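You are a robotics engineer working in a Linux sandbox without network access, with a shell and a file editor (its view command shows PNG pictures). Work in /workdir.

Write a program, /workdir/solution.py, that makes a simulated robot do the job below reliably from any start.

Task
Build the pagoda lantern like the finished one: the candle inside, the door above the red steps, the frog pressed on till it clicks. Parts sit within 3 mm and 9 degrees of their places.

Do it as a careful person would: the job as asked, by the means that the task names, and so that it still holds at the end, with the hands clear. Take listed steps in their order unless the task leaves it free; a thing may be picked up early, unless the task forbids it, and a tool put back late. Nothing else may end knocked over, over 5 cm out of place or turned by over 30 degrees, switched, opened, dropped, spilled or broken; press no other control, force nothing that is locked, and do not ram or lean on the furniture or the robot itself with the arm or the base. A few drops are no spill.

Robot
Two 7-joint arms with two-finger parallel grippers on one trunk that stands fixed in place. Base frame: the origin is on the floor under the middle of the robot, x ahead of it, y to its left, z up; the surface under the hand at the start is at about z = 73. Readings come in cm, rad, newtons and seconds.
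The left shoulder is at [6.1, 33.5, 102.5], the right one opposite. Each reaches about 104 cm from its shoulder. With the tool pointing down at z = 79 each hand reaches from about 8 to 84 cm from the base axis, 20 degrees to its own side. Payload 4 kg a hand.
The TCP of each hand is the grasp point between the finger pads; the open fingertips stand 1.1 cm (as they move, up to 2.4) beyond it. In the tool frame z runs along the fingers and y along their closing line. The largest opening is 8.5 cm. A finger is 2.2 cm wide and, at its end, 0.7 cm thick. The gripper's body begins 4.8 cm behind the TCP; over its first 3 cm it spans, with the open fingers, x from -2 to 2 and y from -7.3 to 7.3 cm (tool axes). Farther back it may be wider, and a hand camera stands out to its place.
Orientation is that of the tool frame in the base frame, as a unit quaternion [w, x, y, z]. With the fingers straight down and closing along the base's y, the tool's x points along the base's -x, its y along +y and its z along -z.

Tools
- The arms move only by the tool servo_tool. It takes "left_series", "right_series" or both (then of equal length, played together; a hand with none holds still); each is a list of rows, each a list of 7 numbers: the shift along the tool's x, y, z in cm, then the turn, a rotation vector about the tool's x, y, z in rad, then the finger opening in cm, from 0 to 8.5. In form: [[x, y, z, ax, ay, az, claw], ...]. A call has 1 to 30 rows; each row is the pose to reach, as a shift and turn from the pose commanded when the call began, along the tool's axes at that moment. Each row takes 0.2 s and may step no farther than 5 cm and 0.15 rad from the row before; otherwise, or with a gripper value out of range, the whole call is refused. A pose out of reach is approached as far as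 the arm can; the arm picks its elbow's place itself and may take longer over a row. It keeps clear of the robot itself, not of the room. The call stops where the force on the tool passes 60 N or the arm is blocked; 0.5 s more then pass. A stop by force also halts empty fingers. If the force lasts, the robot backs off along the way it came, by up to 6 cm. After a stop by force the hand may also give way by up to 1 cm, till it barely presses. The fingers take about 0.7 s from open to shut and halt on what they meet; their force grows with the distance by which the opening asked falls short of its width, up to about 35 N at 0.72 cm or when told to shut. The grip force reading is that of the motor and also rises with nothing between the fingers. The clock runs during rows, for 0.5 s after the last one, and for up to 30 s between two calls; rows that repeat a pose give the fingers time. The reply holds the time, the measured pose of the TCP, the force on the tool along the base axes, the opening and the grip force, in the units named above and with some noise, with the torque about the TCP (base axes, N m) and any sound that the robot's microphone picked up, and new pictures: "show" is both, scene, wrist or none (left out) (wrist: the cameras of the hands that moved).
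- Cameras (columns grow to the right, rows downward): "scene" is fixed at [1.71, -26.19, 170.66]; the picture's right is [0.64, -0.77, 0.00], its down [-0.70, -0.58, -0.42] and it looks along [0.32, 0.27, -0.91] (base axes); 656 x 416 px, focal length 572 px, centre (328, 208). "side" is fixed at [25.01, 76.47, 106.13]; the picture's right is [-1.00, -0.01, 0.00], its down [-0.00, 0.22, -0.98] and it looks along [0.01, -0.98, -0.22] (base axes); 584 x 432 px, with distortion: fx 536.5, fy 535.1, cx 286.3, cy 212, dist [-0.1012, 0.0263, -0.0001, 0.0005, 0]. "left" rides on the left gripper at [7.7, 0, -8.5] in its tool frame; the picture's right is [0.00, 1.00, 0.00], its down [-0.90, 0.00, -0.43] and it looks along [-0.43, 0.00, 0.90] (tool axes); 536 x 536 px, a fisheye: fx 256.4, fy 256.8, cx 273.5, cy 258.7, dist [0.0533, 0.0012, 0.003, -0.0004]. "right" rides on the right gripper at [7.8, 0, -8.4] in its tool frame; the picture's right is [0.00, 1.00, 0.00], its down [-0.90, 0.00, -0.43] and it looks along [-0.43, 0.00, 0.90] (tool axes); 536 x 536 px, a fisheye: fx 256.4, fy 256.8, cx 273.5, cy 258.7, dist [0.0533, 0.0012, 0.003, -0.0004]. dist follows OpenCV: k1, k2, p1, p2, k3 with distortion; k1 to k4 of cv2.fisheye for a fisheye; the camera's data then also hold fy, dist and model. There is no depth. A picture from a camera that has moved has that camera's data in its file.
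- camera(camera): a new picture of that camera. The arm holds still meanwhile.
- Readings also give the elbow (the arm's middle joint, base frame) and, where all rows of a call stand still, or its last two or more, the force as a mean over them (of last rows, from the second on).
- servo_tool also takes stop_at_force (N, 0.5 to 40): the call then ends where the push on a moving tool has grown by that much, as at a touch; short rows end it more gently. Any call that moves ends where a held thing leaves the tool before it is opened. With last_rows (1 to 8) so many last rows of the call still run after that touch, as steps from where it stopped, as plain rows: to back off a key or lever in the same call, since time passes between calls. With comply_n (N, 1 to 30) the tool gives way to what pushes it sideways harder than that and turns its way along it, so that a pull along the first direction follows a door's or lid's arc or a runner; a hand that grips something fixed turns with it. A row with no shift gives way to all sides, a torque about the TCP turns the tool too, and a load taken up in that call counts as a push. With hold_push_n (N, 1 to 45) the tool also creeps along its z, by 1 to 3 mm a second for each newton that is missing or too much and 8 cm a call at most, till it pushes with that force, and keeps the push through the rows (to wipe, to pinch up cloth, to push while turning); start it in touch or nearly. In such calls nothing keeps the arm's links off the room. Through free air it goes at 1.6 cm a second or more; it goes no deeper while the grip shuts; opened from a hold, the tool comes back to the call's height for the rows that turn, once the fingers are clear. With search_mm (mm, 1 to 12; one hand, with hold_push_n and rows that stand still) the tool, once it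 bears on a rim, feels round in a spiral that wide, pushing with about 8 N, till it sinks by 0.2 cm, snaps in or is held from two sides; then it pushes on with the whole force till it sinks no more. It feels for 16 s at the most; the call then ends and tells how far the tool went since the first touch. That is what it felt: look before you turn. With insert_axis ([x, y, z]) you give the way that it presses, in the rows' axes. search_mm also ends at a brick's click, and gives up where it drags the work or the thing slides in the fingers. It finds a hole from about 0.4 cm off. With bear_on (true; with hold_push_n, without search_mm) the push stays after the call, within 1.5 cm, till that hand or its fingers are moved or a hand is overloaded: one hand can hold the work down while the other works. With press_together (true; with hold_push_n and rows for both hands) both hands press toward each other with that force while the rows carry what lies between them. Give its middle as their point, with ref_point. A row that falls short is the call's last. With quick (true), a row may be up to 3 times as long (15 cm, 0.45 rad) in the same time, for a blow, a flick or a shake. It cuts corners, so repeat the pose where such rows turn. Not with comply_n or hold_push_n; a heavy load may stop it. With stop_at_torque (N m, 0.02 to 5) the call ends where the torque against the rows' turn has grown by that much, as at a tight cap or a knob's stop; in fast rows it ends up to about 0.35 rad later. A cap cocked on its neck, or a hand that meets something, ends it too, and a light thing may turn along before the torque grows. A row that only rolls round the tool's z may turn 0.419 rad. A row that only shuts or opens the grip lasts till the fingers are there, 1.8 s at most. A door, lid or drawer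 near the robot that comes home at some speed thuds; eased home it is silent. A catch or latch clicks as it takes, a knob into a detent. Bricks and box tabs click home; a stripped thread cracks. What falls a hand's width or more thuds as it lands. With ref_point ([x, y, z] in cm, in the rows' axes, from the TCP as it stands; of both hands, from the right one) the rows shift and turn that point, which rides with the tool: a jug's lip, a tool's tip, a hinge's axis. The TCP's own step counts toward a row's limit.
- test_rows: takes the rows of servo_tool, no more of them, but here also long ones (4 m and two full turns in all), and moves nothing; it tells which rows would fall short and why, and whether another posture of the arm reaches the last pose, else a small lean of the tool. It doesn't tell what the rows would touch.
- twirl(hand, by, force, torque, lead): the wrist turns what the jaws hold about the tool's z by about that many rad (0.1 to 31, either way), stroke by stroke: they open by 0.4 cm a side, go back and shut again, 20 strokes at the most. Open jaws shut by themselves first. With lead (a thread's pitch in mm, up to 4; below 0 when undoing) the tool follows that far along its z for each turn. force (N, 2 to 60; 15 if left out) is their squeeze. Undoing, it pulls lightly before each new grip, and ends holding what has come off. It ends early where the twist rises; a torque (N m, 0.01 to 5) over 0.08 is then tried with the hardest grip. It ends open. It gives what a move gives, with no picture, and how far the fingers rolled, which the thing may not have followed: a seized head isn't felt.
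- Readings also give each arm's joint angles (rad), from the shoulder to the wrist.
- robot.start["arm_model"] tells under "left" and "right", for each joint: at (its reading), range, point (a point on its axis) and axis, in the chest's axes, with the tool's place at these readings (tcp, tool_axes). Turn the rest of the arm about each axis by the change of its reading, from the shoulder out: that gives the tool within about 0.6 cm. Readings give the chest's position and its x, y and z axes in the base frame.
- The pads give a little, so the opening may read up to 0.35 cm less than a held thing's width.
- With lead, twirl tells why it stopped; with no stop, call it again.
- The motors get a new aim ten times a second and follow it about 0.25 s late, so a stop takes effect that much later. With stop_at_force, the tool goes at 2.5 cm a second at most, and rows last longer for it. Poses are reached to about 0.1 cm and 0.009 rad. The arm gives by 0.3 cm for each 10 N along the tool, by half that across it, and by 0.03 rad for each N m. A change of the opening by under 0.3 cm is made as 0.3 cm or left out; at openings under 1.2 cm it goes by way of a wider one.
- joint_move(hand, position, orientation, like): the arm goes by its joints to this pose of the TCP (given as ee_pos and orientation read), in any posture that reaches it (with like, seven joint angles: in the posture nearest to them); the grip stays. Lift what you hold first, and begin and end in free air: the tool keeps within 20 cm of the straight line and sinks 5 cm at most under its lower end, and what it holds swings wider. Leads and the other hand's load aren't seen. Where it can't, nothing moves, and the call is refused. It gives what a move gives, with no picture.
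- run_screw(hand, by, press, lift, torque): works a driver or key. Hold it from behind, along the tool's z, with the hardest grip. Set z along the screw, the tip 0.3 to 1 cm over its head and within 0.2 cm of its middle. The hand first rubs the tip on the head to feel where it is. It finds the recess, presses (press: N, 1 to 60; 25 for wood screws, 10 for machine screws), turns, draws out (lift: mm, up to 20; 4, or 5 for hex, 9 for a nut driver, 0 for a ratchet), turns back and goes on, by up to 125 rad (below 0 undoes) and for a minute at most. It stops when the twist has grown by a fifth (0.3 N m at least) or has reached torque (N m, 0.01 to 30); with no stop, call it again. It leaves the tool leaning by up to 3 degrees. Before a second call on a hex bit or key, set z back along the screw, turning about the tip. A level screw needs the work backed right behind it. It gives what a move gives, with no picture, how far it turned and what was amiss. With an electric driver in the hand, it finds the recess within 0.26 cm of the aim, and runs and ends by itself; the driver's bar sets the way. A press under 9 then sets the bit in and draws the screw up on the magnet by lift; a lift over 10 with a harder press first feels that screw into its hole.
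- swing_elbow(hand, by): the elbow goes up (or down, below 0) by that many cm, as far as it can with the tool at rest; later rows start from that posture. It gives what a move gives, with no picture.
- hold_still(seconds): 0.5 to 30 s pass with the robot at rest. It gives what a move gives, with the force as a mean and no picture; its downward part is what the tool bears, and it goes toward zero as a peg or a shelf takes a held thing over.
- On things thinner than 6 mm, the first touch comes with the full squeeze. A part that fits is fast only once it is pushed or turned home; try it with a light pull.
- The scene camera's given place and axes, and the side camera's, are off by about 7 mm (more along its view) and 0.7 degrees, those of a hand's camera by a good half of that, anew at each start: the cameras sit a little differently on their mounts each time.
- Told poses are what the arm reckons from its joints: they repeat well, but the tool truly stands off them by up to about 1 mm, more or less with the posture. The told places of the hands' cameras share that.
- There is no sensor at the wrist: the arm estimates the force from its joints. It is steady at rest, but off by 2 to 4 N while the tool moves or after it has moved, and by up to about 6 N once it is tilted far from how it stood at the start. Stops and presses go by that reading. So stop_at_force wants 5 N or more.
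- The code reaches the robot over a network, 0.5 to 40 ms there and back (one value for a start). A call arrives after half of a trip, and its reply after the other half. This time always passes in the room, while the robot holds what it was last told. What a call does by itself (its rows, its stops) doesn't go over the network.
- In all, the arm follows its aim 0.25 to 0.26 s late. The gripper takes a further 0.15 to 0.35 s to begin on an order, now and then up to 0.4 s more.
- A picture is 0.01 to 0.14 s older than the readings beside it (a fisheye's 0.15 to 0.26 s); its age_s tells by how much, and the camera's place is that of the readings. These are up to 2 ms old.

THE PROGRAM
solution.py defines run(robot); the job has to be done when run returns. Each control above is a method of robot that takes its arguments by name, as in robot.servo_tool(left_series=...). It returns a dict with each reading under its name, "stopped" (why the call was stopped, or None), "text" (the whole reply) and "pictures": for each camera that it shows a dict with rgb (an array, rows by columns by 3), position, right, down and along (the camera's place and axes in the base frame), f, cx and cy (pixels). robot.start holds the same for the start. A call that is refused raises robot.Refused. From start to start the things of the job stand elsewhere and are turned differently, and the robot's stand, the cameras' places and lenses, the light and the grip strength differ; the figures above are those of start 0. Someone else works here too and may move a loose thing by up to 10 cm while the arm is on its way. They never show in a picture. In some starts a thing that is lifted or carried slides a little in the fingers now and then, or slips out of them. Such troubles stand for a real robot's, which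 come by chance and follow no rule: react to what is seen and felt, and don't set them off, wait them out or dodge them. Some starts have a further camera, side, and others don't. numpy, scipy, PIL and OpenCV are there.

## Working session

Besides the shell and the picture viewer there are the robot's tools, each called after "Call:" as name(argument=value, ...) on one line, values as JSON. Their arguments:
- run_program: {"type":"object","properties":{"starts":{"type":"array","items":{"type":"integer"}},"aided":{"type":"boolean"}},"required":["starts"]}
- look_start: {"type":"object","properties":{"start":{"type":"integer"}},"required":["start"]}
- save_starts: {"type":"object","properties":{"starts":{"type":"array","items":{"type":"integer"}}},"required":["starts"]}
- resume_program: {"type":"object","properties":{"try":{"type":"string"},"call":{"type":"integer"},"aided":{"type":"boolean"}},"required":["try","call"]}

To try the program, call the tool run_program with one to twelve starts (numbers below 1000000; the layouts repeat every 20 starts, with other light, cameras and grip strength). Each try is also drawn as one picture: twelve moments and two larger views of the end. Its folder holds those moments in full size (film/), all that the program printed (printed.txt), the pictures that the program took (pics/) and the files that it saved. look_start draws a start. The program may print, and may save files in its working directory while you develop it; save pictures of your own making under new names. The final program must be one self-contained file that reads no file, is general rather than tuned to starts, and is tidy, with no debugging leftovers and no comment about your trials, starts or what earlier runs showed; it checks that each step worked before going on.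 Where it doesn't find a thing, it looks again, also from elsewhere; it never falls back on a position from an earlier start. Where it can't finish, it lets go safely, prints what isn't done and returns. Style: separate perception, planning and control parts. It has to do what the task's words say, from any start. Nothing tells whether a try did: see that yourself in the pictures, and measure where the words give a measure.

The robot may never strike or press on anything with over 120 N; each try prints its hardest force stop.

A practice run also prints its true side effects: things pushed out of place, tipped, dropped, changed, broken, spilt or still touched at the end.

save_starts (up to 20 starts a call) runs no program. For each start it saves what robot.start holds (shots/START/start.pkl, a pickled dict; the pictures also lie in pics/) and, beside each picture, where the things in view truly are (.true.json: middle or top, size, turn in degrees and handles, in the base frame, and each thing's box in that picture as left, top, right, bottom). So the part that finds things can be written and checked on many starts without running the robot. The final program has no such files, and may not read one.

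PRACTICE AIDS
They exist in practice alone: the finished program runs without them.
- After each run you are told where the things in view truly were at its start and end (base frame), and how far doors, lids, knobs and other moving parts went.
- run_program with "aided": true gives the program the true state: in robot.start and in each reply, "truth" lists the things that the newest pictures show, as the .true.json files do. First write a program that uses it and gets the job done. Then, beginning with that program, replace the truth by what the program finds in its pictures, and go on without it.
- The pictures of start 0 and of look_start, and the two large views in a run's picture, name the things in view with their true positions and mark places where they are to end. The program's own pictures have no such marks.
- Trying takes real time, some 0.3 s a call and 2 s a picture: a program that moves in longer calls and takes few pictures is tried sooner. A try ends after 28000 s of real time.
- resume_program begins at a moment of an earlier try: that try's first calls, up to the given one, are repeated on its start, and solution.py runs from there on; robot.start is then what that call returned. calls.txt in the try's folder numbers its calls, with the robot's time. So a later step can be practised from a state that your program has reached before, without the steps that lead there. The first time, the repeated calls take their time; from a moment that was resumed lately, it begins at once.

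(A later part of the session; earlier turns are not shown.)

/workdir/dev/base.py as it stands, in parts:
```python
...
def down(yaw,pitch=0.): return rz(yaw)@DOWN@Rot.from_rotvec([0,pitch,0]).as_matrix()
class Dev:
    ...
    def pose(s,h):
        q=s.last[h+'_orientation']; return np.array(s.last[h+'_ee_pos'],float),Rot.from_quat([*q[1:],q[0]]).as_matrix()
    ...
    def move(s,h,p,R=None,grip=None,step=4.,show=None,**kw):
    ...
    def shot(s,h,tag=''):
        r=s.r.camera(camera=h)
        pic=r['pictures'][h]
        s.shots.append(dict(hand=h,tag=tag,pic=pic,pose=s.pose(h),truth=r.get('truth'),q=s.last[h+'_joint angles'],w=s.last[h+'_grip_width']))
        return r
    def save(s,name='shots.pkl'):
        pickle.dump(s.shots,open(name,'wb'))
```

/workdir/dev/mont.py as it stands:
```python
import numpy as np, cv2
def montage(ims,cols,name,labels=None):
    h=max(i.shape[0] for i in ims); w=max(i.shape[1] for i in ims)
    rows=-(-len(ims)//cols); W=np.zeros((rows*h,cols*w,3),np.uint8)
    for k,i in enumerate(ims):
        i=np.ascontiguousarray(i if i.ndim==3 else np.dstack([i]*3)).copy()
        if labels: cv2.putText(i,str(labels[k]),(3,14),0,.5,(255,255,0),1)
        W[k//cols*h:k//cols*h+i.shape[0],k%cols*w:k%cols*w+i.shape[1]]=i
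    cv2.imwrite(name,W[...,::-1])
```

View /workdir/pics/m.png

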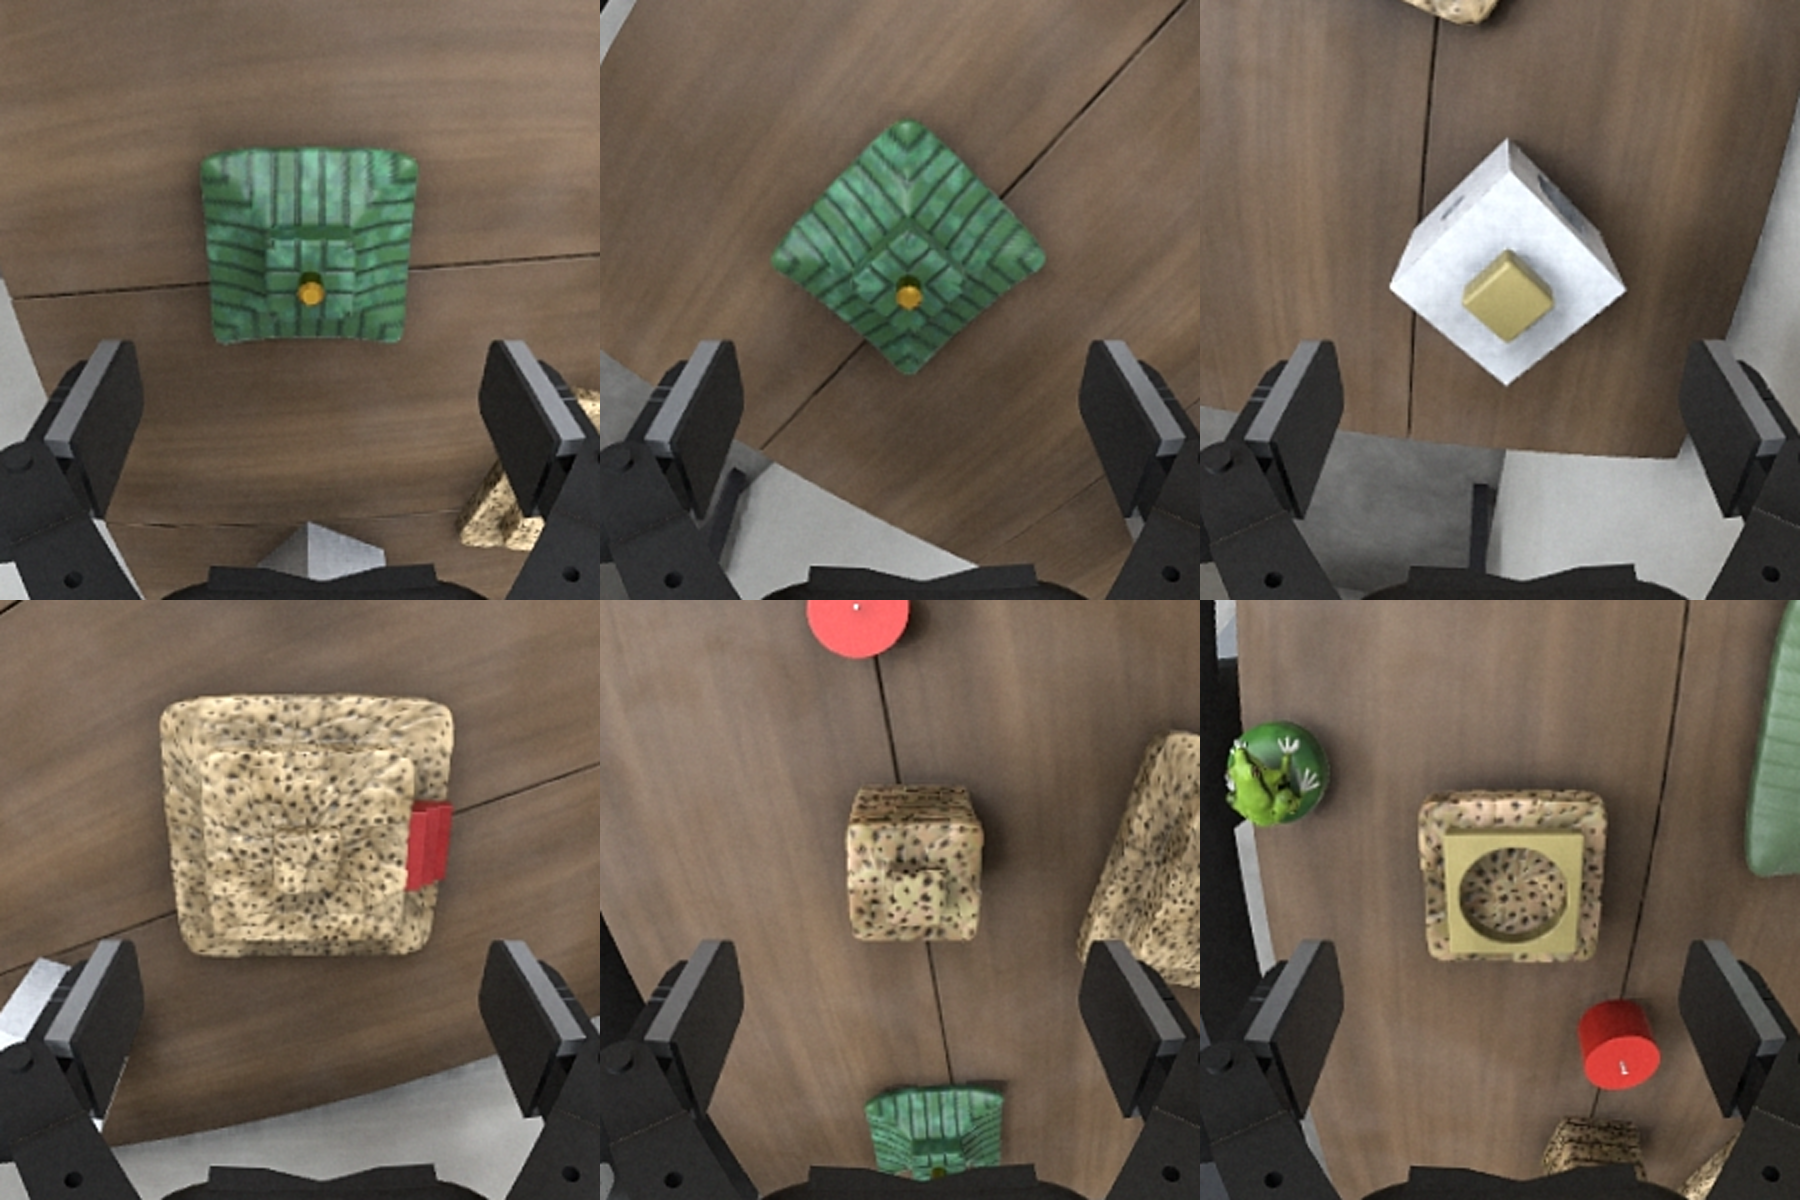

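View /workdir/pics/m2.png

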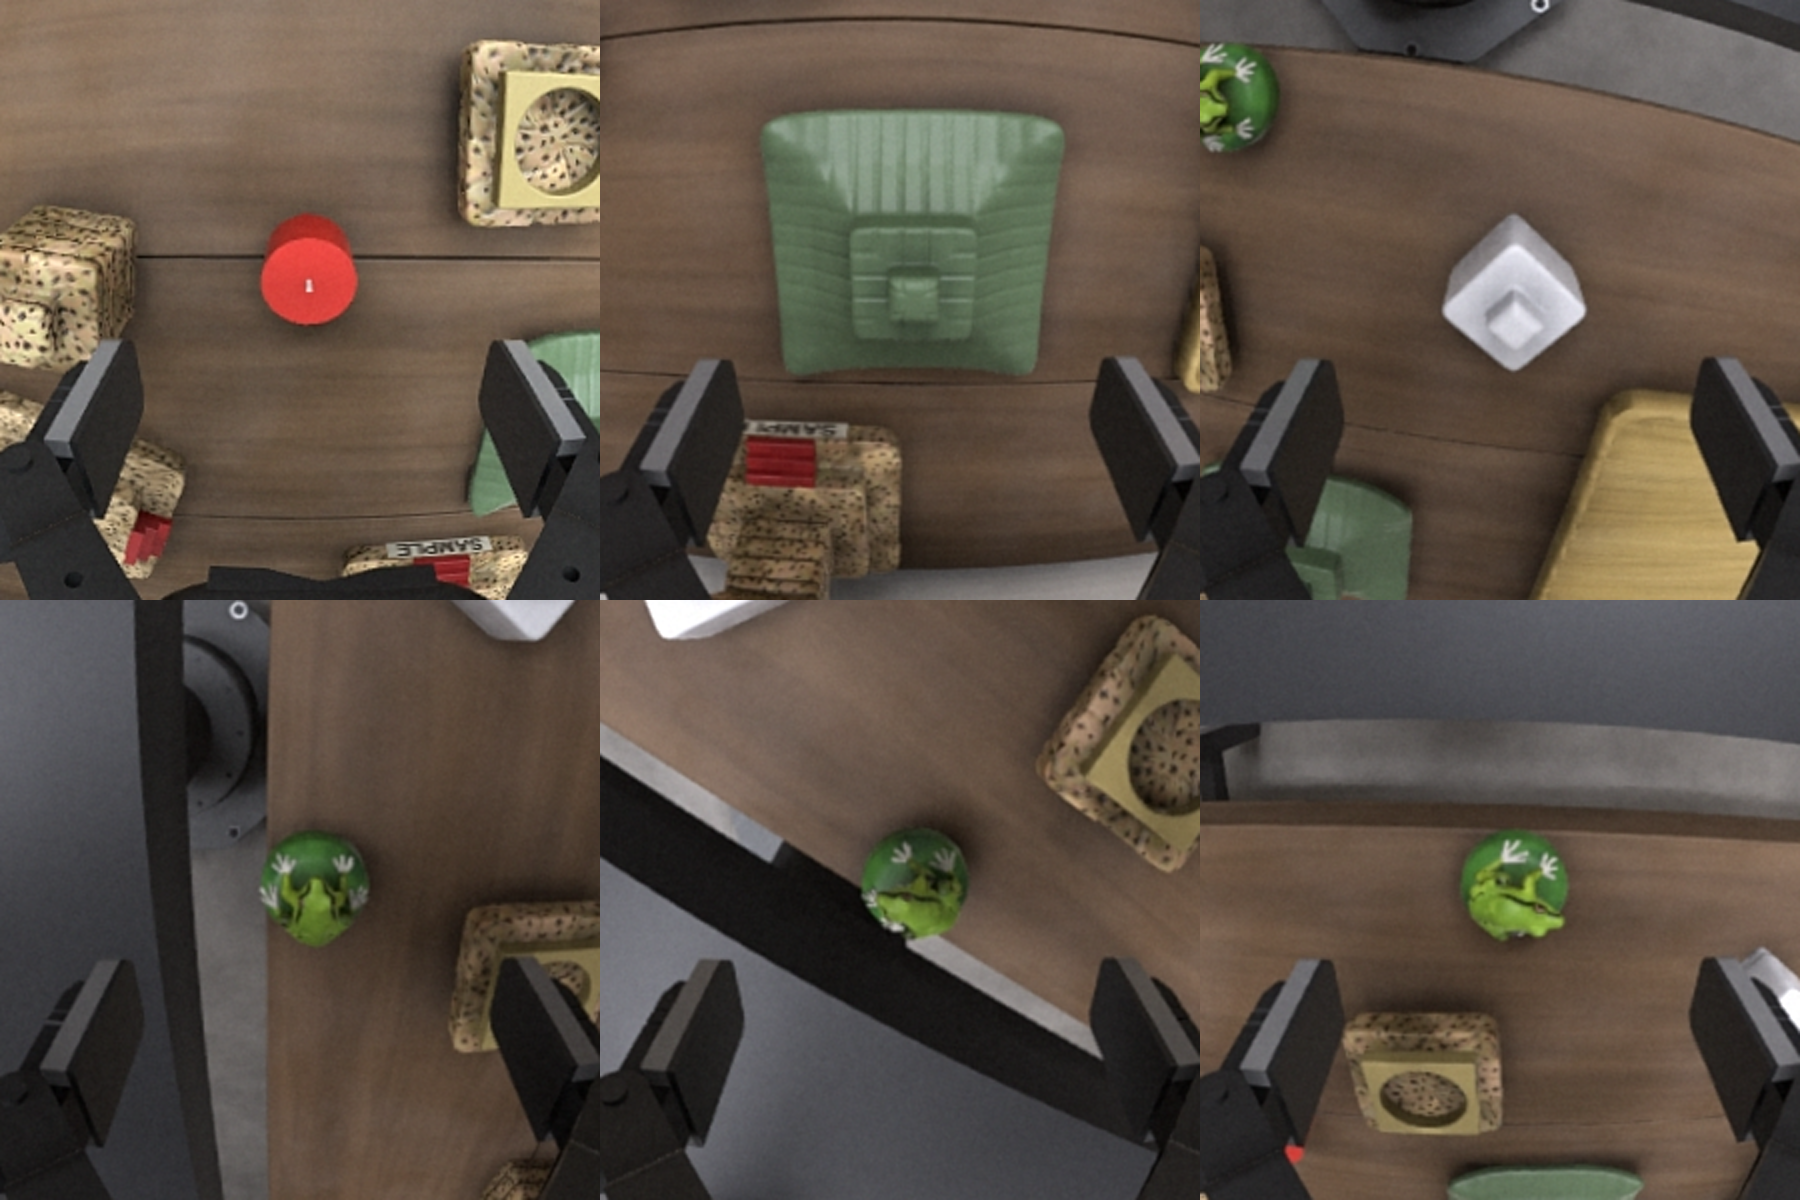

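```bash
cd /workdir; cat > solution.py <<'E'
import sys; sys.path.insert(0,'/workdir/dev')
from base import *
def run(robot):
    d=Dev(robot)
    T={t['name']:t for t in robot.start['truth']}
    rad=np.radians
    d.move('left',[45,8.6,112],down(0))
    d.move('left',[35,40,112],down(0))
    def calib(h,c,yaws):
        for y,p,z,off in yaws:
            R=down(rad(y),rad(p))
            d.move(h,np.array([c[0],c[1],z])+R@np.array([off,0,0]),R); d.shot(h,'cal')
            print('cal',y,p,d.last[h+'_joint angles'],d.last[h+'_orientation'])
    d.move('right',[40,-20,100],down(0))
    calib('right',[42,-15],[(0,0,92,0),(0,0,84,0),(0,20,86,0),(0,-20,86,0),(-60,0,85,0),(-120,0,85,0),(-180,0,85,0),(-180,20,85,0),(-90,0,92,-5),(-90,20,86,0),(-90,-20,86,0)])
    # low views
    def low(h,name,yaw,pitch,dist=13,zc=76):
        c=np.array(T[name]['centre']); c[2]=zc
        R=down(rad(yaw),rad(pitch))
        print(name,R[:,2])
    for y,p in ((0,20),(0,-20)): print(y,p,down(rad(y),rad(p))[:,2])
    d.move('right',[35,-40,105],down(0))
    d.move('left',[35,20,112]);d.move('left',[35,15,90])
    calib('left',[33,0],[(0,0,92,0),(0,0,84,0),(0,20,86,0),(0,-20,86,0),(60,0,85,0),(120,0,85,0),(180,0,85,0),(90,0,92,-5),(90,20,86,0),(90,-20,86,0)])
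    d.move('left',[30,15,100],down(0))
    d.save()
E
cat > dev/cam.py <<'E'
import numpy as np, cv2
from scipy.spatial.transform import Rotation as Rot
from scipy.optimize import least_squares
class View:
    def __init__(s,pic,fix=np.zeros(6)):
        s.pic=pic; s.rgb=pic['rgb']
        s.R0=np.column_stack([pic['right'],pic['down'],pic['along']]); u,_,vt=np.linalg.svd(s.R0); s.R0=u@vt
        s.p0=np.array(pic['position'],float)
        s.f=np.array([pic['f'],pic.get('fy',pic['f'])]); s.c=np.array([pic['cx'],pic['cy']])
        s.dist=np.array(pic.get('dist',[0]*5),float); s.fish=pic.get('model')=='fisheye'
        s.set(fix)
    def set(s,fix):
        s.p=s.p0+s.R0@fix[:3]; s.R=s.R0@Rot.from_rotvec(fix[3:6]).as_matrix()
    def project(s,P):
        q=(np.asarray(P,float)-s.p)@s.R
        if s.fish:
            r=np.hypot(q[...,0],q[...,1])+1e-12; t=np.arctan2(r,q[...,2]); t2=t*t; k=s.dist
            return q[...,:2]*(t*(1+t2*(k[0]+t2*(k[1]+t2*(k[2]+t2*k[3]))))/r)[...,None]*s.f+s.c
        x=q[...,:2]/q[...,2:]; r2=(x**2).sum(-1,keepdims=True); k=s.dist
        return x*(1+r2*(k[0]+r2*(k[1]+r2*k[4])))*s.f+s.c
    def local(s,uv):
        x=(np.asarray(uv,float)-s.c)/s.f; r=np.linalg.norm(x,axis=-1)+1e-12; k=s.dist
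        if s.fish:
            t=r.copy()
            for _ in range(8):
                t2=t*t; t=r/(1+t2*(k[0]+t2*(k[1]+t2*(k[2]+t2*k[3]))))
            return np.concatenate([x*(np.sin(t)/r)[...,None],np.cos(t)[...,None]],-1)
        d=np.concatenate([x,np.ones_like(r)[...,None]],-1); return d/np.linalg.norm(d,axis=-1,keepdims=True)
    def rays(s,uv): return s.local(uv)@s.R.T
    def onplane(s,uv,z):
        d=s.rays(uv); return s.p+d*((z-s.p[2])/d[...,2])[...,None]
E

```

```text
(no output)
```

Call:
run_program(starts=[0], aided=true)

```text
start 0: the program ran to its end; ended at 62 s after 49 calls; force stops 0; side effects: none; picture: runs/003_start0/film.png
truly, at the start (base frame, cm): lantern plinth middle [48.3, -18.0, 74.8], turned 159.0 degrees; lantern column middle [35.0, -14.2, 75.7], turned -100.0 degrees; lantern floor middle [29.8, 2.1, 74.5], turned -177.0 degrees; red candle middle [34.8, -5.6, 74.2], turned -150.0 degrees; lantern chamber middle [53.5, -32.6, 76.2], turned 142.0 degrees; large lantern roof middle [43.2, 7.8, 75.3], turned -89.0 degrees; upper lantern storey middle [26.5, 15.4, 75.0], turned 145.0 degrees; small lantern roof middle [33.6, -31.9, 75.1], turned -95.0 degrees; frog finial middle [21.6, 5.2, 74.6], turned -178.0 degrees; finished pagoda lantern middle [57.7, 2.0, 86.9], turned -90.0 degrees; bamboo tray middle [40.0, 29.5, 73.9], turned -90.0 degrees
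truly, at the end (base frame, cm): lantern plinth middle [48.3, -18.0, 74.8], turned 159.0 degrees; lantern column middle [35.0, -14.2, 75.7], turned -100.0 degrees; lantern floor middle [29.8, 2.1, 74.5], turned -177.0 degrees; red candle middle [34.8, -5.6, 74.2], turned -150.0 degrees; lantern chamber middle [53.5, -32.6, 76.2], turned 142.0 degrees; large lantern roof middle [43.2, 7.8, 75.3], turned -89.0 degrees; upper lantern storey middle [26.5, 15.4, 75.0], turned 145.0 degrees; small lantern roof middle [33.6, -31.9, 75.1], turned -95.0 degrees; frog finial middle [21.6, 5.2, 74.6], turned -178.0 degrees; bamboo tray middle [40.0, 29.5, 73.9], turned -90.0 degrees; finished pagoda lantern middle [57.7, 2.0, 86.9], turned -90.0 degrees
cal 0 0 [-0.312, 0.717, -1.255, 1.819, 0.744, 1.178, 1.955] [0.0, 0.0, 1.0, 0.0]
cal 0 0 [-0.232, 0.819, -1.11, 1.929, 0.894, 0.997, 1.838] [0.0, 0.0, 1.0, 0.0]
cal 0 20 [-0.227, 1.009, -1.159, 1.581, 0.654, 1.388, 2.105] [-0.174, -0.001, 0.985, -0.001]
cal 0 -20 [-0.066, 0.545, -0.923, 2.208, 1.229, 0.702, 1.379] [0.173, 0.003, 0.985, -0.001]
cal -60 0 [-0.117, 0.66, -0.857, 1.918, 0.651, 0.867, 1.014] [-0.001, 0.5, 0.866, 0.001]
cal -120 0 [0.051, 0.565, -0.583, 1.929, 0.438, 0.773, 0.169] [0.0, 0.865, 0.502, 0.001]
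cal -180 0 [0.264, 0.504, -0.278, 1.937, 0.209, 0.724, -0.667] [0.002, 1.0, -0.001, 0.002]
cal -180 20 [0.695, 0.38, 0.11, 2.25, 0.595, 0.264, -1.152] [-0.004, 0.985, 0.001, 0.173]
cal -90 0 [-0.262, 0.463, -0.84, 1.883, 0.412, 0.981, 0.806] [0.0, 0.708, 0.706, -0.001]
cal -90 20 [-0.431, 0.649, -0.923, 2.039, 0.339, 0.576, 0.946] [-0.12, 0.697, 0.697, 0.119]
cal -90 -20 [0.326, 0.661, -0.518, 1.747, 0.611, 1.148, 0.428] [0.121, 0.697, 0.697, -0.119]
0 20 [-0.34202014  0.         -0.93969262]
0 -20 [ 0.34202014  0.         -0.93969262]
cal 0 0 [0.216, 0.654, -1.056, 1.744, 0.628, 1.124, 1.669] [0.0, -0.001, 1.0, 0.0]
cal 0 0 [0.29, 0.763, -0.935, 1.848, 0.761, 0.937, 1.562] [0.0, 0.0, 1.0, 0.0]
cal 0 20 [0.152, 0.946, -1.058, 1.588, 0.524, 1.223, 1.861] [-0.171, 0.001, 0.985, -0.002]
cal 0 -20 [0.6, 0.562, -0.702, 2.035, 1.018, 0.819, 1.164] [0.171, 0.003, 0.985, 0.001]
cal 60 0 [0.443, 0.63, -0.649, 1.845, 0.497, 0.838, 0.744] [-0.001, -0.503, 0.864, -0.001]
cal 120 0 [0.63, 0.562, -0.363, 1.85, 0.274, 0.78, -0.087] [-0.001, 0.865, -0.502, -0.001]
cal 180 0 [0.834, 0.525, -0.07, 1.864, 0.054, 0.75, -0.937] [0.001, 1.0, 0.001, 0.002]
cal 90 0 [0.415, 0.394, -0.518, 1.869, 0.239, 0.941, 0.525] [-0.001, 0.708, -0.706, -0.001]
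cal 90 20 [0.223, 0.51, -0.634, 2.098, 0.12, 0.377, 0.709] [0.121, 0.697, -0.696, 0.122]
cal 90 -20 [0.841, 0.716, -0.286, 1.553, 0.367, 1.236, 0.302] [0.123, -0.696, 0.697, 0.121]
```

```bash
cd /workdir; cat > dev/calib.py <<'E'
from cam import *
import itertools
def ortho(v,c,z,half=16,res=.06):
    g=np.arange(-half,half,res); X,Y=np.meshgrid(c[0]+g,c[1]+g)
    P=np.dstack([X,Y,np.full_like(X,z)]); uv=v.project(P).astype(np.float32)
    return cv2.remap(v.rgb,uv[...,0],uv[...,1],cv2.INTER_CUBIC),uv
def feats(v,c,z):
    im,uv=ortho(v,c,z)
    g=cv2.cvtColor(im,cv2.COLOR_RGB2GRAY)
    loc=v.local(uv[::4,::4]); ok=(loc[...,2]>.6)&(loc[...,1]<.15)|((loc[...,1]<.35)&(abs(loc[...,0])<.25))
    m=cv2.resize(ok.astype(np.uint8),g.shape[::-1],interpolation=cv2.INTER_NEAREST)
    sift=cv2.SIFT_create(1500,contrastThreshold=.02,enable_precise_upscale=True)
    kp,de=sift.detectAndCompute(g,m)
    xy=np.float32([k.pt for k in kp])
    px=cv2.remap(uv,xy[:,:1],xy[:,1:],cv2.INTER_LINEAR)[:,0]
    return xy,px,de
def calibrate(pics,c,z=75,verbose=True,prior=1):
    V=[View(p) for p in pics]; F=[feats(v,c,z) for v in V]
    M=[]
    for i,j in itertools.combinations(range(len(V)),2):
        m=cv2.BFMatcher().knnMatch(F[i][2],F[j][2],k=2)
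        m=[(a.queryIdx,a.trainIdx) for a,b in m if a.distance<.75*b.distance]
        if not m: continue
        a,b=np.array(m).T; ok=np.linalg.norm(F[i][0][a]-F[j][0][b],axis=1)*.06<3.5
        M.append((i,j,V[i].local(F[i][1][a[ok]]),V[j].local(F[j][1][b[ok]])))
    def res(x,pr=True):
        for v in V: v.set(x)
        out=[]
        for i,j,a,b in M:
            a=a@V[i].R.T; b=b@V[j].R.T; t=V[j].p-V[i].p
            e=np.cross(a,b)@t
            out.append(e/np.sqrt((np.cross(t,a)**2).sum(1)+(np.cross(t,b)**2).sum(1))*256*1.41)
        if pr: out.append(prior*x/np.array([.4]*3+[.007]*3)*.3)
        return np.concatenate(out) if pr else out
    x=np.zeros(6)
    for fs in (3,.5): x=least_squares(res,x,loss='cauchy',f_scale=fs,x_scale=[1,1,1,.02,.02,.02]).x
    if verbose:
        r=res(x,False)
        if verbose>1: print([(i,j,len(a),round(float(np.median(e)),2)) for (i,j,a,b),e in zip(M,r) if len(a)])
        r=np.concatenate(r); print('n',len(r),'med',np.median(abs(r)).round(2),'fix',x[:3].round(3),np.degrees(x[3:]).round(2))
    return x
E
cat > t.py <<'E'
import sys; sys.path.insert(0,'dev')
from calib import *; import pickle,time
S=pickle.load(open('runs/003_start0/shots.pkl','rb'))
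fix={}
for h,c,subs in (('right',[42,-15],[[0,2,3,6],[1,2,3,4,5,6],[0,1,8,9,10],[1,4,5,6,9,10],[0,2,3]]),('left',[33,0],[[0,2,3,6],[1,2,3,4,5,6],[0,1,7,8,9],[0,2,3]])):
    P=[s['pic'] for s in S if s['hand']==h]
    t=time.time(); fix[h]=calibrate(P,c,verbose=2); print(time.time()-t)
    s=[s for s in S if s['hand']==h][0]; v=View(s['pic'],fix[h]); p,R=s['pose']; print('cam in tool',(v.p-p)@R, (v.p0-p)@R)
    for sub in subs: calibrate([P[i] for i in sub],c)
pickle.dump(fix,open('dev/fix0.pkl','wb'))
E
python3 t.py
```

```text
[(0, 1, 354, 0.09), (0, 2, 299, -0.25), (0, 3, 253, -0.1), (0, 4, 174, -0.09), (0, 5, 153, -0.13), (0, 6, 115, -0.05), (0, 7, 129, -0.14), (0, 8, 265, 0.01), (0, 9, 170, -0.11), (0, 10, 179, 0.11), (1, 2, 338, -0.15), (1, 3, 382, -0.28), (1, 4, 255, 0.11), (1, 5, 200, -0.11), (1, 6, 155, 0.13), (1, 7, 191, -0.06), (1, 8, 237, 0.04), (1, 9, 190, 0.03), (1, 10, 205, -0.01), (2, 3, 205, -0.4), (2, 4, 224, -0.03), (2, 5, 215, 0.12), (2, 6, 162, 0.31), (2, 7, 159, 0.07), (2, 8, 272, 0.31), (2, 9, 248, 0.21), (2, 10, 178, 0.32), (3, 4, 200, 0.19), (3, 5, 129, -0.2), (3, 6, 92, -0.1), (3, 7, 111, -0.28), (3, 8, 171, -0.16), (3, 9, 140, -0.11), (3, 10, 158, -0.04), (4, 5, 265, -0.54), (4, 6, 167, -0.44), (4, 7, 211, -0.44), (4, 8, 282, -0.51), (4, 9, 302, -0.43), (4, 10, 272, -0.13), (5, 6, 322, -0.06), (5, 7, 320, 0.02), (5, 8, 335, -0.25), (5, 9, 282, -0.11), (5, 10, 309, 0.25), (6, 7, 387, 0.15), (6, 8, 262, 0.06), (6, 9, 197, -0.02), (6, 10, 170, 0.29), (7, 8, 299, 0.04), (7, 9, 220, -0.05), (7, 10, 165, 0.32), (8, 9, 349, -0.15), (8, 10, 236, -0.02), (9, 10, 206, 0.18)]
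n 12466 med 0.22 fix [-0.286  0.652 -0.16 ] [-0.1  -0.02 -0.21]
1.923302173614502
cam in tool [ 7.33945583 -0.26516352 -8.81469743] [ 7.86  0.02 -8.39]
n 1126 med 0.15 fix [-0.294  0.516 -0.271] [-0.43  0.03 -0.47]
n 3311 med 0.2 fix [-0.314  0.582 -0.262] [-0.25  0.07 -0.45]
n 2391 med 0.16 fix [-0.261  0.597 -0.21 ] [-0.24 -0.1  -0.08]
n 3497 med 0.22 fix [-0.272  0.669 -0.183] [-0.08 -0.07 -0.16]
n 757 med 0.16 fix [-0.014  0.488 -0.279] [-0.53  0.03 -0.48]
[(0, 1, 138, 0.04), (0, 2, 148, 0.46), (0, 3, 102, -0.25), (0, 4, 100, 0.29), (0, 5, 36, 0.56), (0, 6, 37, 0.4), (0, 7, 87, 0.35), (0, 8, 62, 0.55), (0, 9, 24, 0.58), (1, 2, 143, -0.01), (1, 3, 212, -0.02), (1, 4, 75, -0.65), (1, 5, 38, -0.28), (1, 6, 36, -0.0), (1, 7, 55, -0.23), (1, 8, 54, -0.13), (1, 9, 23, -0.25), (2, 3, 84, 0.05), (2, 4, 104, 0.03), (2, 5, 30, -0.1), (2, 6, 41, 0.03), (2, 7, 113, -0.17), (2, 8, 77, 0.13), (2, 9, 36, 0.19), (3, 4, 50, -0.34), (3, 5, 24, -0.24), (3, 6, 25, 0.08), (3, 7, 39, -0.22), (3, 8, 47, -0.17), (3, 9, 12, -0.0), (4, 5, 133, 0.23), (4, 6, 86, -0.14), (4, 7, 151, 0.19), (4, 8, 211, 0.14), (4, 9, 96, 0.34), (5, 6, 121, -0.07), (5, 7, 117, -0.03), (5, 8, 141, -0.09), (5, 9, 79, -0.04), (6, 7, 125, -0.08), (6, 8, 115, -0.14), (6, 9, 18, 0.03), (7, 8, 251, 0.09), (7, 9, 47, 0.23), (8, 9, 57, 0.17)]
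n 3800 med 0.29 fix [-0.366  0.209  0.265] [-0.15 -0.2   0.16]
0.9544897079467773
cam in tool [ 7.38865656 -0.3316703  -8.30044375] [ 7.68994462  0.03537994 -8.45      ]
n 437 med 0.23 fix [-0.447  0.179  0.16 ] [-0.52  0.03  0.36]
n 1202 med 0.25 fix [-0.365  0.292  0.406] [-0.1  -0.21  0.15]
n 798 med 0.27 fix [-0.398  0.138  0.156] [-0.41 -0.05  0.09]
n 334 med 0.2 fix [-0.005  0.168  0.12 ] [-0.52  0.1   0.4 ]
```

```bash
cd /workdir; python3 -c "
import pickle,numpy as np
for s in range(20):
    st=pickle.load(open(f'shots/{s}/start.pkl','rb')); p=st['pictures']['side']; l=st['pictures']['left']
    print(s,p['position'],p['along'].round(2),p['f'],'| L',l['f'],l['cx'],l['cy'],l['dist'][:2],(l['position']-st['left_ee_pos']).round(1),l['along'].round(3),st['left_orientation'],st['right_orientation'])
"
```

```text
0 [ 25.01  76.47 106.13] [ 0.01 -0.98 -0.22] 536.5 | L 256.4 273.5 258.7 [0.0533 0.0012] [-7.6  0.1  8.5] [ 0.429 -0.001 -0.903] [0.0, 0.0, 1.0, 0.0] [0.0, 0.0, 1.0, 0.0]
1 [ 41.42 -77.19 114.79] [-0.02  0.92 -0.38] 486.0 | L 256.4 273.5 258.7 [0.0533 0.0012] [-7.7  0.   8.4] [ 0.431 -0.002 -0.902] [0.002, -0.001, 1.0, 0.0] [-0.001, 0.0, 1.0, 0.001]
2 [   5.2  -108.96  120.76] [ 0.32  0.91 -0.27] 536.5 | L 256.4 273.5 258.7 [0.0533 0.0012] [-7.7 -0.1  8.4] [ 0.431 -0.001 -0.902] [0.001, 0.0, 1.0, 0.0] [-0.001, -0.002, 1.0, 0.0]
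3 [ 23.38 -83.64 125.82] [ 0.24  0.86 -0.45] 536.5 | L 256.4 273.5 258.7 [0.0533 0.0012] [-7.7 -0.1  8.4] [ 0.431 -0.001 -0.902] [0.0, 0.0, 1.0, 0.0] [0.001, -0.001, 1.0, 0.0]
4 [ 22.36 -82.66 106.12] [ 0.22  0.95 -0.24] 536.5 | L 256.4 273.5 258.7 [0.0533 0.0012] [-7.6  0.   8.4] [ 0.43   0.001 -0.903] [0.0, -0.001, 1.0, 0.001] [-0.001, 0.001, 1.0, 0.001]
5 [ 24.76 -78.28 109.07] [ 0.11  0.96 -0.27] 513.6 | L 256.4 273.5 258.7 [0.0533 0.0012] [-7.7  0.   8.5] [ 0.431 -0.001 -0.902] [0.001, -0.001, 1.0, 0.0] [0.0, 0.0, 1.0, -0.002]
6 [ 14.08  74.21 103.44] [ 0.27 -0.94 -0.19] 536.5 | L 256.4 273.5 258.7 [0.0533 0.0012] [-7.7  0.   8.5] [ 0.43   0.    -0.903] [-0.001, -0.001, 1.0, -0.001] [0.0, 0.0, 1.0, 0.0]
7 [ 36.76 -79.07 122.33] [ 0.05  0.89 -0.45] 526.0 | L 256.4 273.5 258.7 [0.0533 0.0012] [-7.8 -0.   8.4] [ 0.431 -0.001 -0.902] [0.001, 0.0, 1.0, 0.0] [0.001, -0.001, 1.0, -0.001]
8 [ 50.8 -71.9 120.8] [-0.08  0.89 -0.45] 500.2 | L 256.4 273.5 258.7 [0.0533 0.0012] [-7.6  0.   8.4] [ 0.432  0.001 -0.902] [0.0, 0.0, 1.0, 0.0] [0.0, 0.0, 1.0, 0.0]
9 [ 54.6  -97.59 104.29] [-0.13  0.97 -0.21] 526.7 | L 256.4 273.5 258.7 [0.0533 0.0012] [-7.7 -0.   8.5] [ 0.43   0.002 -0.903] [0.0, 0.0, 1.0, 0.0] [0.0, -0.001, 1.0, 0.0]
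10 [ 26.17  66.27 116.69] [ 0.23 -0.89 -0.4 ] 536.5 | L 256.4 273.5 258.7 [0.0533 0.0012] [-7.7 -0.   8.4] [ 0.431 -0.    -0.902] [0.0, -0.001, 1.0, 0.0] [0.0, -0.002, 1.0, -0.002]
11 [ 12.99 -77.21 106.22] [ 0.36  0.9  -0.23] 518.9 | L 256.4 273.5 258.7 [0.0533 0.0012] [-7.7 -0.   8.5] [ 0.43   0.    -0.903] [0.0, -0.001, 1.0, 0.0] [0.001, 0.0, 1.0, 0.001]
12 [ 26.81  82.72 113.19] [ 0.12 -0.94 -0.33] 536.5 | L 256.4 273.5 258.7 [0.0533 0.0012] [-7.9 -0.1  8.4] [ 0.429  0.003 -0.903] [0.0, 0.0, 1.0, 0.0] [0.001, 0.0, 1.0, 0.0]
13 [  4.81 -80.02 118.12] [ 0.53  0.75 -0.39] 536.5 | L 256.4 273.5 258.7 [0.0533 0.0012] [-7.7  0.   8.5] [ 0.427  0.001 -0.904] [-0.001, 0.0, 1.0, 0.001] [0.001, 0.004, 1.0, 0.0]
14 [ 15.95 -78.23 121.72] [ 0.29  0.87 -0.4 ] 536.5 | L 256.4 273.5 258.7 [0.0533 0.0012] [-7.6 -0.   8.4] [ 0.432  0.001 -0.902] [0.0, 0.0, 1.0, 0.001] [0.001, 0.0, 1.0, 0.0]
15 [ 50.36 -92.78 116.1 ] [-0.16  0.91 -0.37] 526.6 | L 256.4 273.5 258.7 [0.0533 0.0012] [-7.7  0.   8.5] [ 0.43  -0.    -0.903] [0.0, -0.001, 1.0, 0.0] [0.001, 0.0, 1.0, 0.0]
16 [ 50.43  75.27 103.8 ] [-0.16 -0.97 -0.19] 510.4 | L 256.4 273.5 258.7 [0.0533 0.0012] [-7.7  0.1  8.5] [ 0.428  0.    -0.904] [0.0, -0.001, 1.0, 0.0] [0.002, 0.0, 1.0, 0.0]
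17 [ 18.38 -81.14 109.23] [ 0.23  0.93 -0.27] 536.5 | L 256.4 273.5 258.7 [0.0533 0.0012] [-7.7 -0.   8.5] [ 0.432 -0.003 -0.902] [0.0, -0.001, 1.0, -0.002] [-0.002, 0.001, 1.0, 0.003]
18 [ 24.77  74.84 106.16] [ 0.11 -0.97 -0.23] 536.5 | L 256.4 273.5 258.7 [0.0533 0.0012] [-7.7  0.   8.5] [ 0.432 -0.003 -0.902] [0.0, 0.0, 1.0, -0.001] [0.001, -0.001, 1.0, -0.001]
19 [ 24.6   73.31 106.03] [ 0.13 -0.96 -0.26] 516.5 | L 256.4 273.5 258.7 [0.0533 0.0012] [-7.7 -0.1  8.5] [ 0.431  0.001 -0.902] [0.001, -0.001, 1.0, 0.0] [0.0, 0.0, 1.0, 0.0]
```

```bash
cd /workdir; cat > solution.py <<'E'
import sys; sys.path.insert(0,'/workdir/dev')
from base import *
def ext(w): return 1.1+np.sqrt(5.75**2-(w/2-.55)**2)-4.4
P=[('lantern column',4.2,1.5),('lantern floor',5.8,.6),('red candle',3.1,1.0),('lantern chamber',5.4,2.0),('large lantern roof',4.0,2.75),('upper lantern storey',3.2,.8),('small lantern roof',2.8,2.45),('frog finial',3.4,.3)]
def run(robot):
    d=Dev(robot); h='right'
    T={t['name']:t for t in robot.start['truth']}
    rad=np.radians
    d.move('left',[45,20,112],down(0))
    d.move('left',[35,45,112],down(0))
    d.move(h,[45,-25,105],down(rad(-60)))
    def info(tag):
        r=d.last; print(tag,r[h+'_ee_pos'],r[h+'_ft_force'],r[h+'_grip_width'],r[h+'_grip_force'],r['stopped'],[ (k,v) for k,v in r.items() if 'sound' in k or 'hear' in k])
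    def side(tag):
        r=robot.camera(camera='side'); d.shots.append(dict(hand='side',tag=tag,pic=r['pictures']['side'],pose=d.pose(h),truth=r['truth']))
    sc=robot.start['pictures']['side']; sp=sc['position']+sc['along']*18; sp[2]=sc['position'][2]
    syaw=np.degrees(np.arctan2(sc['along'][1],sc['along'][0]))-180
    base=np.array(T['lantern plinth']['centre']); byaw=T['lantern plinth']['yaw']
    for name,w,tip in P:
        t=T[name]; c=t['centre']
        y=(t['yaw']+100)%90-100-(90 if 0 else 0)
        d.move(h,[c[0],c[1],102],down(rad(y)),grip=min(8.5,w+2))
        d.move(h,[c[0],c[1],82],down(rad(y))); d.shot(h,'pre '+name)
        z=73+tip+ext(w)
        d.move(h,[c[0],c[1],z+1],down(rad(y)))
        d.move(h,[c[0],c[1],z],down(rad(y)),stop_at_force=6); info('down '+name)
        d.last=robot.servo_tool(right_series=[[0,0,0,0,0,0,0]]); d.open[h]=0; info('grip'); d.shot(h,'grip '+name)
        d.move(h,[c[0],c[1],102],down(rad(y))); info('up'); d.shot(h,'up '+name)
        for dy,pitch,dz in ((0,0,0),(-45,0,0),(-90,0,0),(0,-50,-4)):
            d.move(h,sp+[0,0,-2+dz+tip*.5],down(rad(syaw+dy),rad(pitch))); side(name)
        info('shown')
        d.move(h,[c[0],c[1],102],down(rad(y)))
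        d.move(h,[c[0],c[1],z+1],down(rad(y)))
        d.move(h,[c[0],c[1],z-.3],down(rad(y)),stop_at_force=6); info('back')
        d.last=robot.servo_tool(right_series=[[0,0,0,0,0,0,min(8.5,w+2)]]); d.open[h]=min(8.5,w+2)
        d.move(h,[c[0],c[1],102],down(rad(y)))
    d.save()
E

```

```text
(no output)
```

Call:
run_program(starts=[4], aided=true)

```text
start 4: the program ran to its end; ended at 281 s after 179 calls; force stops 0; side effects: lantern top broken; picture: runs/004_start4/film.png
truly, at the start (base frame, cm): lantern plinth middle [56.4, -3.1, 74.8], turned 2.0 degrees; lantern column middle [49.3, -18.9, 75.7], turned 118.0 degrees; lantern floor middle [34.9, -0.9, 74.5], turned 21.0 degrees; red candle middle [38.4, -28.1, 74.2], turned 96.0 degrees; lantern chamber middle [62.2, -18.8, 76.2], turned -132.0 degrees; large lantern roof middle [49.0, 15.6, 75.3], turned -79.0 degrees; upper lantern storey middle [35.9, 9.0, 75.0], turned -9.0 degrees; small lantern roof middle [52.4, -28.7, 75.1], turned -84.0 degrees; frog finial middle [39.3, -20.8, 74.6], turned 136.0 degrees; finished pagoda lantern middle [62.7, 12.0, 86.9], turned -90.0 degrees; bamboo tray middle [45.0, 39.5, 73.9], turned -90.0 degrees
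truly, at the end (base frame, cm): lantern plinth middle [56.4, -3.1, 74.8], turned 2.0 degrees; lantern column middle [49.4, -18.8, 75.7], turned 119.0 degrees; lantern floor middle [35.0, -0.9, 74.5], turned 21.0 degrees; red candle middle [38.5, -28.2, 74.2], turned 86.0 degrees; lantern chamber middle [62.2, -18.6, 76.2], turned -132.0 degrees; large lantern roof middle [48.7, 16.2, 75.3], turned -78.0 degrees; upper lantern storey middle [35.9, 9.0, 75.0], turned -9.0 degrees; small lantern roof middle [-825.3, 924.8, -5997.9], turned -83.0 degrees; frog finial middle [39.4, -20.8, 74.6], turned 137.0 degrees; bamboo tray middle [45.0, 39.5, 73.9], turned -90.0 degrees; finished pagoda lantern middle [62.7, 12.0, 86.9], turned -90.0 degrees
65.58, 101.46] [-1.7, 0.3, -2.6] 4.0 31.8 None []
short right [49.0, 15.6, 102] [-0.36 -0.01 -0.34]
STOPPED stopped in row 5 (right hand): the held thing left the tool; the commanded pose is now the measured one
short right [49.0, 15.6, np.float64(79.01417109729742)] [-0.04       0.17       6.7358289]
STOPPED stopped in row 3 (right hand): the force on the tool changed by as much as was asked; the commanded pose now lies on the row's line, as far along as the tool got
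short right [49.0, 15.6, np.float64(77.71417109729742)] [-0.1        0.04       2.2358289]
back [48.9, 15.64, 79.95] [-0.7, 0.4, 0.9] 0.0 25.6 stopped in row 3 (right hand): the force on the tool changed by as much as was asked; the commanded pose now lies on the row's line, as far along as the tool got []
down upper lantern storey [35.88, 9.0, 76.21] [0.5, 0.5, -0.4] 5.24 0.0 None []
grip [35.88, 9.01, 76.24] [0.2, 0.7, 0.3] 3.19 31.5 None []
up [35.82, 8.93, 102.02] [0.1, 1.1, -1.0] 3.19 31.6 None []
short right [ 26.4082 -65.641  104.52  ] [ 0.4818 -0.039   0.09  ]
shown [26.44, -65.65, 100.46] [-0.1, 0.5, -0.4] 3.19 32.0 None []
STOPPED stopped in row 2 (right hand): the force on the tool changed by as much as was asked; the commanded pose now lies on the row's line, as far along as the tool got
short right [35.9, 9.0, np.float64(75.85331761004103)] [-0.07        0.05        0.67668239]
back [35.83, 9.05, 76.53] [-0.5, 0.6, 0.6] 3.19 31.8 stopped in row 2 (right hand): the force on the tool changed by as much as was asked; the commanded pose now lies on the row's line, as far along as the tool got []
down small lantern roof [52.42, -28.7, 77.83] [-0.8, 1.1, 0.5] 4.8 0.0 None []
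grip [52.41, -28.71, 77.84] [-1.5, 0.8, 0.7] 2.81 31.6 None []
up [52.4, -28.73, 101.97] [0.1, 0.3, -1.6] 2.81 31.7 None []
STOPPED stopped in row 9 (right hand): the held thing left the tool; the commanded pose is now the measured one
short right [ 26.4082 -65.641  105.345 ] [ 8.0118 11.641  -0.985 ]
shown [26.4, -65.62, 101.34] [-0.4, 0.6, -0.7] 0.0 24.3 None []
back [52.42, -28.74, 77.51] [-0.4, 0.0, 0.9] 0.0 24.4 None []
down frog finial [39.34, -20.82, 75.62] [-0.9, 0.4, -0.3] 5.4 0.1 None []
grip [39.34, -20.82, 75.64] [-1.0, 0.5, -0.2] 3.36 31.5 None []
up [39.34, -20.78, 102.02] [-0.7, 0.7, -0.1] 3.36 31.8 None []
short right [ 26.4082 -65.641  104.27  ] [-0.1382  0.091   0.14  ]
shown [26.45, -65.63, 100.32] [-0.3, 1.7, -0.3] 3.36 31.5 None []
back [39.31, -20.79, 75.36] [-0.7, 0.8, 0.9] 3.36 31.9 None []
```

```bash
cd /workdir; cut -c1-200 runs/004_start4/printed.txt | head -50; python3 -c "
import sys; sys.path.insert(0,'dev')
from mont import *; import pickle
S=pickle.load(open('runs/004_start4/shots.pkl','rb'))
A=[s for s in S if s['hand']=='side']
montage([cv2.resize(s['pic']['rgb'][60:380,90:490],None,fx=1.1,fy=1.1,interpolation=cv2.INTER_CUBIC) for s in A[:16]],4,'pics/m.png')
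montage([cv2.resize(s['pic']['rgb'][60:380,90:490],None,fx=1.1,fy=1.1,interpolation=cv2.INTER_CUBIC) for s in A[16:]],4,'pics/m2.png')
A=[s for s in S if s['tag'].startswith('up')]
montage([cv2.resize(s['pic']['rgb'][180:440,140:400],None,fx=1.7,fy=1.7,interpolation=cv2.INTER_CUBIC) for s in A],4,'pics/m3.png')
for s in S:
    n=s['tag'].replace('pre ','').replace('grip ','').replace('up ','')
    if 'roof' in n:
      for t in s['truth']:
        if t['name']==n: print(s['tag'],s['hand'],((np.array(t['centre'])-s['pose'][0])@s['pose'][1]).round(2),t['tilt'],t['yaw'])
"
```

```text
down lantern column [49.31, -18.92, 76.72] [0.5, -0.6, 0.8] 6.19 0.1 None []
grip [49.31, -18.92, 76.74] [0.0, -0.2, 1.0] 4.2 31.5 None []
up [49.33, -18.93, 102.0] [-0.3, 1.2, -1.3] 4.2 31.6 None []
shown [26.48, -65.63, 100.81] [-1.2, 1.7, -1.8] 4.2 31.8 None []
STOPPED stopped in row 3 (right hand): the force on the tool changed by as much as was asked; the commanded pose now lies on the row's line, as far along as the tool got
short right [49.3, -18.9, np.float64(76.43714727996286)] [ 0.07       -0.04        0.31285272]
back [49.37, -18.94, 76.75] [0.7, 0.4, 0.5] 4.2 31.1 stopped in row 3 (right hand): the force on the tool changed by as much as was asked; the commanded pose now lies on the row's line, as far along a
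down lantern floor [34.89, -0.88, 75.5] [0.1, -0.2, -0.4] 7.85 0.0 None []
grip [34.9, -0.87, 75.53] [0.2, -0.4, 0.4] 5.8 31.7 None []
up [35.01, -0.82, 102.07] [-0.4, 0.4, -1.0] 5.8 31.6 None []
short right [ 26.4082 -65.641  104.42  ] [-0.1982 -0.009  -0.06  ]
shown [26.38, -65.67, 100.4] [-0.7, 1.2, -2.0] 5.8 31.5 None []
short right [34.9, -0.9, 102] [ 0.11  0.01 -0.29]
STOPPED stopped in row 2 (right hand): the force on the tool changed by as much as was asked; the commanded pose now lies on the row's line, as far along as the tool got
short right [34.9, -0.9, np.float64(75.24785670536077)] [ 0.06       -0.03        0.30214329]
back [34.96, -0.93, 75.55] [-0.2, -1.1, 0.9] 5.8 31.6 stopped in row 2 (right hand): the force on the tool changed by as much as was asked; the commanded pose now lies on the row's line, as far along 
down red candle [38.46, -28.0, 76.39] [0.3, 1.3, 1.0] 5.12 0.0 None []
grip [38.47, -28.0, 76.41] [0.5, 1.4, 1.2] 3.08 31.3 None []
up [38.3, -28.16, 101.94] [0.2, 0.7, 0.3] 3.04 31.9 None []
shown [26.45, -65.58, 100.62] [0.9, 0.9, 0.4] 3.04 31.9 None []
short right [38.4, -28.1, 102] [-0.04 -0.05  0.26]
STOPPED stopped in row 2 (right hand): the force on the tool changed by as much as was asked; the commanded pose now lies on the row's line, as far along as the tool got
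short right [38.4, -28.1, np.float64(76.06237582645306)] [0.03       0.         0.32762417]
back [38.43, -28.1, 76.39] [-1.5, -0.9, 2.1] 3.04 32.1 stopped in row 2 (right hand): the force on the tool changed by as much as was asked; the commanded pose now lies on the row's line, as far along
down lantern chamber [62.22, -18.85, 77.02] [-0.4, 0.8, -0.1] 7.44 0.1 None []
grip [62.22, -18.86, 77.04] [0.5, 0.9, 0.3] 5.4 31.4 None []
up [62.29, -18.66, 101.97] [0.0, 0.0, 0.0] 5.4 31.9 None []
shown [26.35, -65.62, 101.12] [-0.3, 2.4, -0.4] 5.4 31.7 None []
STOPPED stopped in row 3 (right hand): the force on the tool changed by as much as was asked; the commanded pose now lies on the row's line, as far along as the tool got
short right [62.2, -18.8, np.float64(76.73291665038936)] [-0.02        0.09        0.30708335]
back [62.18, -18.71, 77.04] [-0.3, 1.0, 0.7] 5.4 32.3 stopped in row 3 (right hand): the force on the tool changed by as much as was asked; the commanded pose now lies on the row's line, as far along 
short right [49.0, 15.6, 102] [0.26 0.03 0.01]
down large lantern roof [48.98, 15.62, 78.06] [-0.5, 0.6, 0.6] 6.04 0.1 None []
grip [48.98, 15.63, 78.09] [-0.5, 1.6, 2.6] 4.0 31.7 None []
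up [48.91, 15.53, 101.94] [-0.4, 0.3, -2.9] 4.0 31.7 None []
short right [ 26.4082 -65.641  105.495 ] [-0.3382  0.091  -0.245 ]
shown [26.44, -65.58, 101.46] [-1.7, 0.3, -2.6] 4.0 31.8 None []
short right [49.0, 15.6, 102] [-0.36 -0.01 -0.34]
STOPPED stopped in row 5 (right hand): the held thing left the tool; the commanded pose is now the measured one
short right [49.0, 15.6, np.float64(79.01417109729742)] [-0.04       0.17       6.7358289]
STOPPED stopped in row 3 (right hand): the force on the tool changed by as much as was asked; the commanded pose now lies on the row's line, as far along as the tool got
short right [49.0, 15.6, np.float64(77.71417109729742)] [-0.1        0.04       2.2358289]
back [48.9, 15.64, 79.95] [-0.7, 0.4, 0.9] 0.0 25.6 stopped in row 3 (right hand): the force on the tool changed by as much as was asked; the commanded pose now lies on the row's line, as far along as
down upper lantern storey [35.88, 9.0, 76.21] [0.5, 0.5, -0.4] 5.24 0.0 None []
grip [35.88, 9.01, 76.24] [0.2, 0.7, 0.3] 3.19 31.5 None []
up [35.82, 8.93, 102.02] [0.1, 1.1, -1.0] 3.19 31.6 None []
short right [ 26.4082 -65.641  104.52  ] [ 0.4818 -0.039   0.09  ]
shown [26.44, -65.65, 100.46] [-0.1, 0.5, -0.4] 3.19 32.0 None []
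STOPPED stopped in row 2 (right hand): the force on the tool changed by as much as was asked; the commanded pose now lies on the row's line, as far along as the tool got
short right [35.9, 9.0, np.float64(75.85331761004103)] [-0.07        0.05        0.67668239]
pre large lantern roof right [-0.05 -0.02  6.76] 0 -79.0
grip large lantern roof right [0.05 0.15 2.79] 0 -79.0
up large lantern roof right [-0.04  0.08  2.74] 0 -79.0
large lantern roof side [-0.06  0.03  2.85] 1 -104.0
large lantern roof side [0.03 0.07 2.78] 0 -148.0
large lantern roof side [-0.03  0.07  2.86] 1 166.0
large lantern roof side [-0.05  0.06  2.79] 50 -104.0
pre small lantern roof right [-0.04  0.01  6.92] 0 -84.0
grip small lantern roof right [0.01 0.09 2.74] 0 -84.0
up small lantern roof right [0.02 0.09 2.77] 0 -83.0
small lantern roof side [ 845.78 -974.81 6104.85] 5 -83.0
small lantern roof side [ -234.05 -1301.18  6099.8 ] 5 -83.0
small lantern roof side [-1026.77  -763.42  6108.97] 5 -83.0
small lantern roof side [ 5173.68 -1052.88  3321.37] 5 -83.0
```

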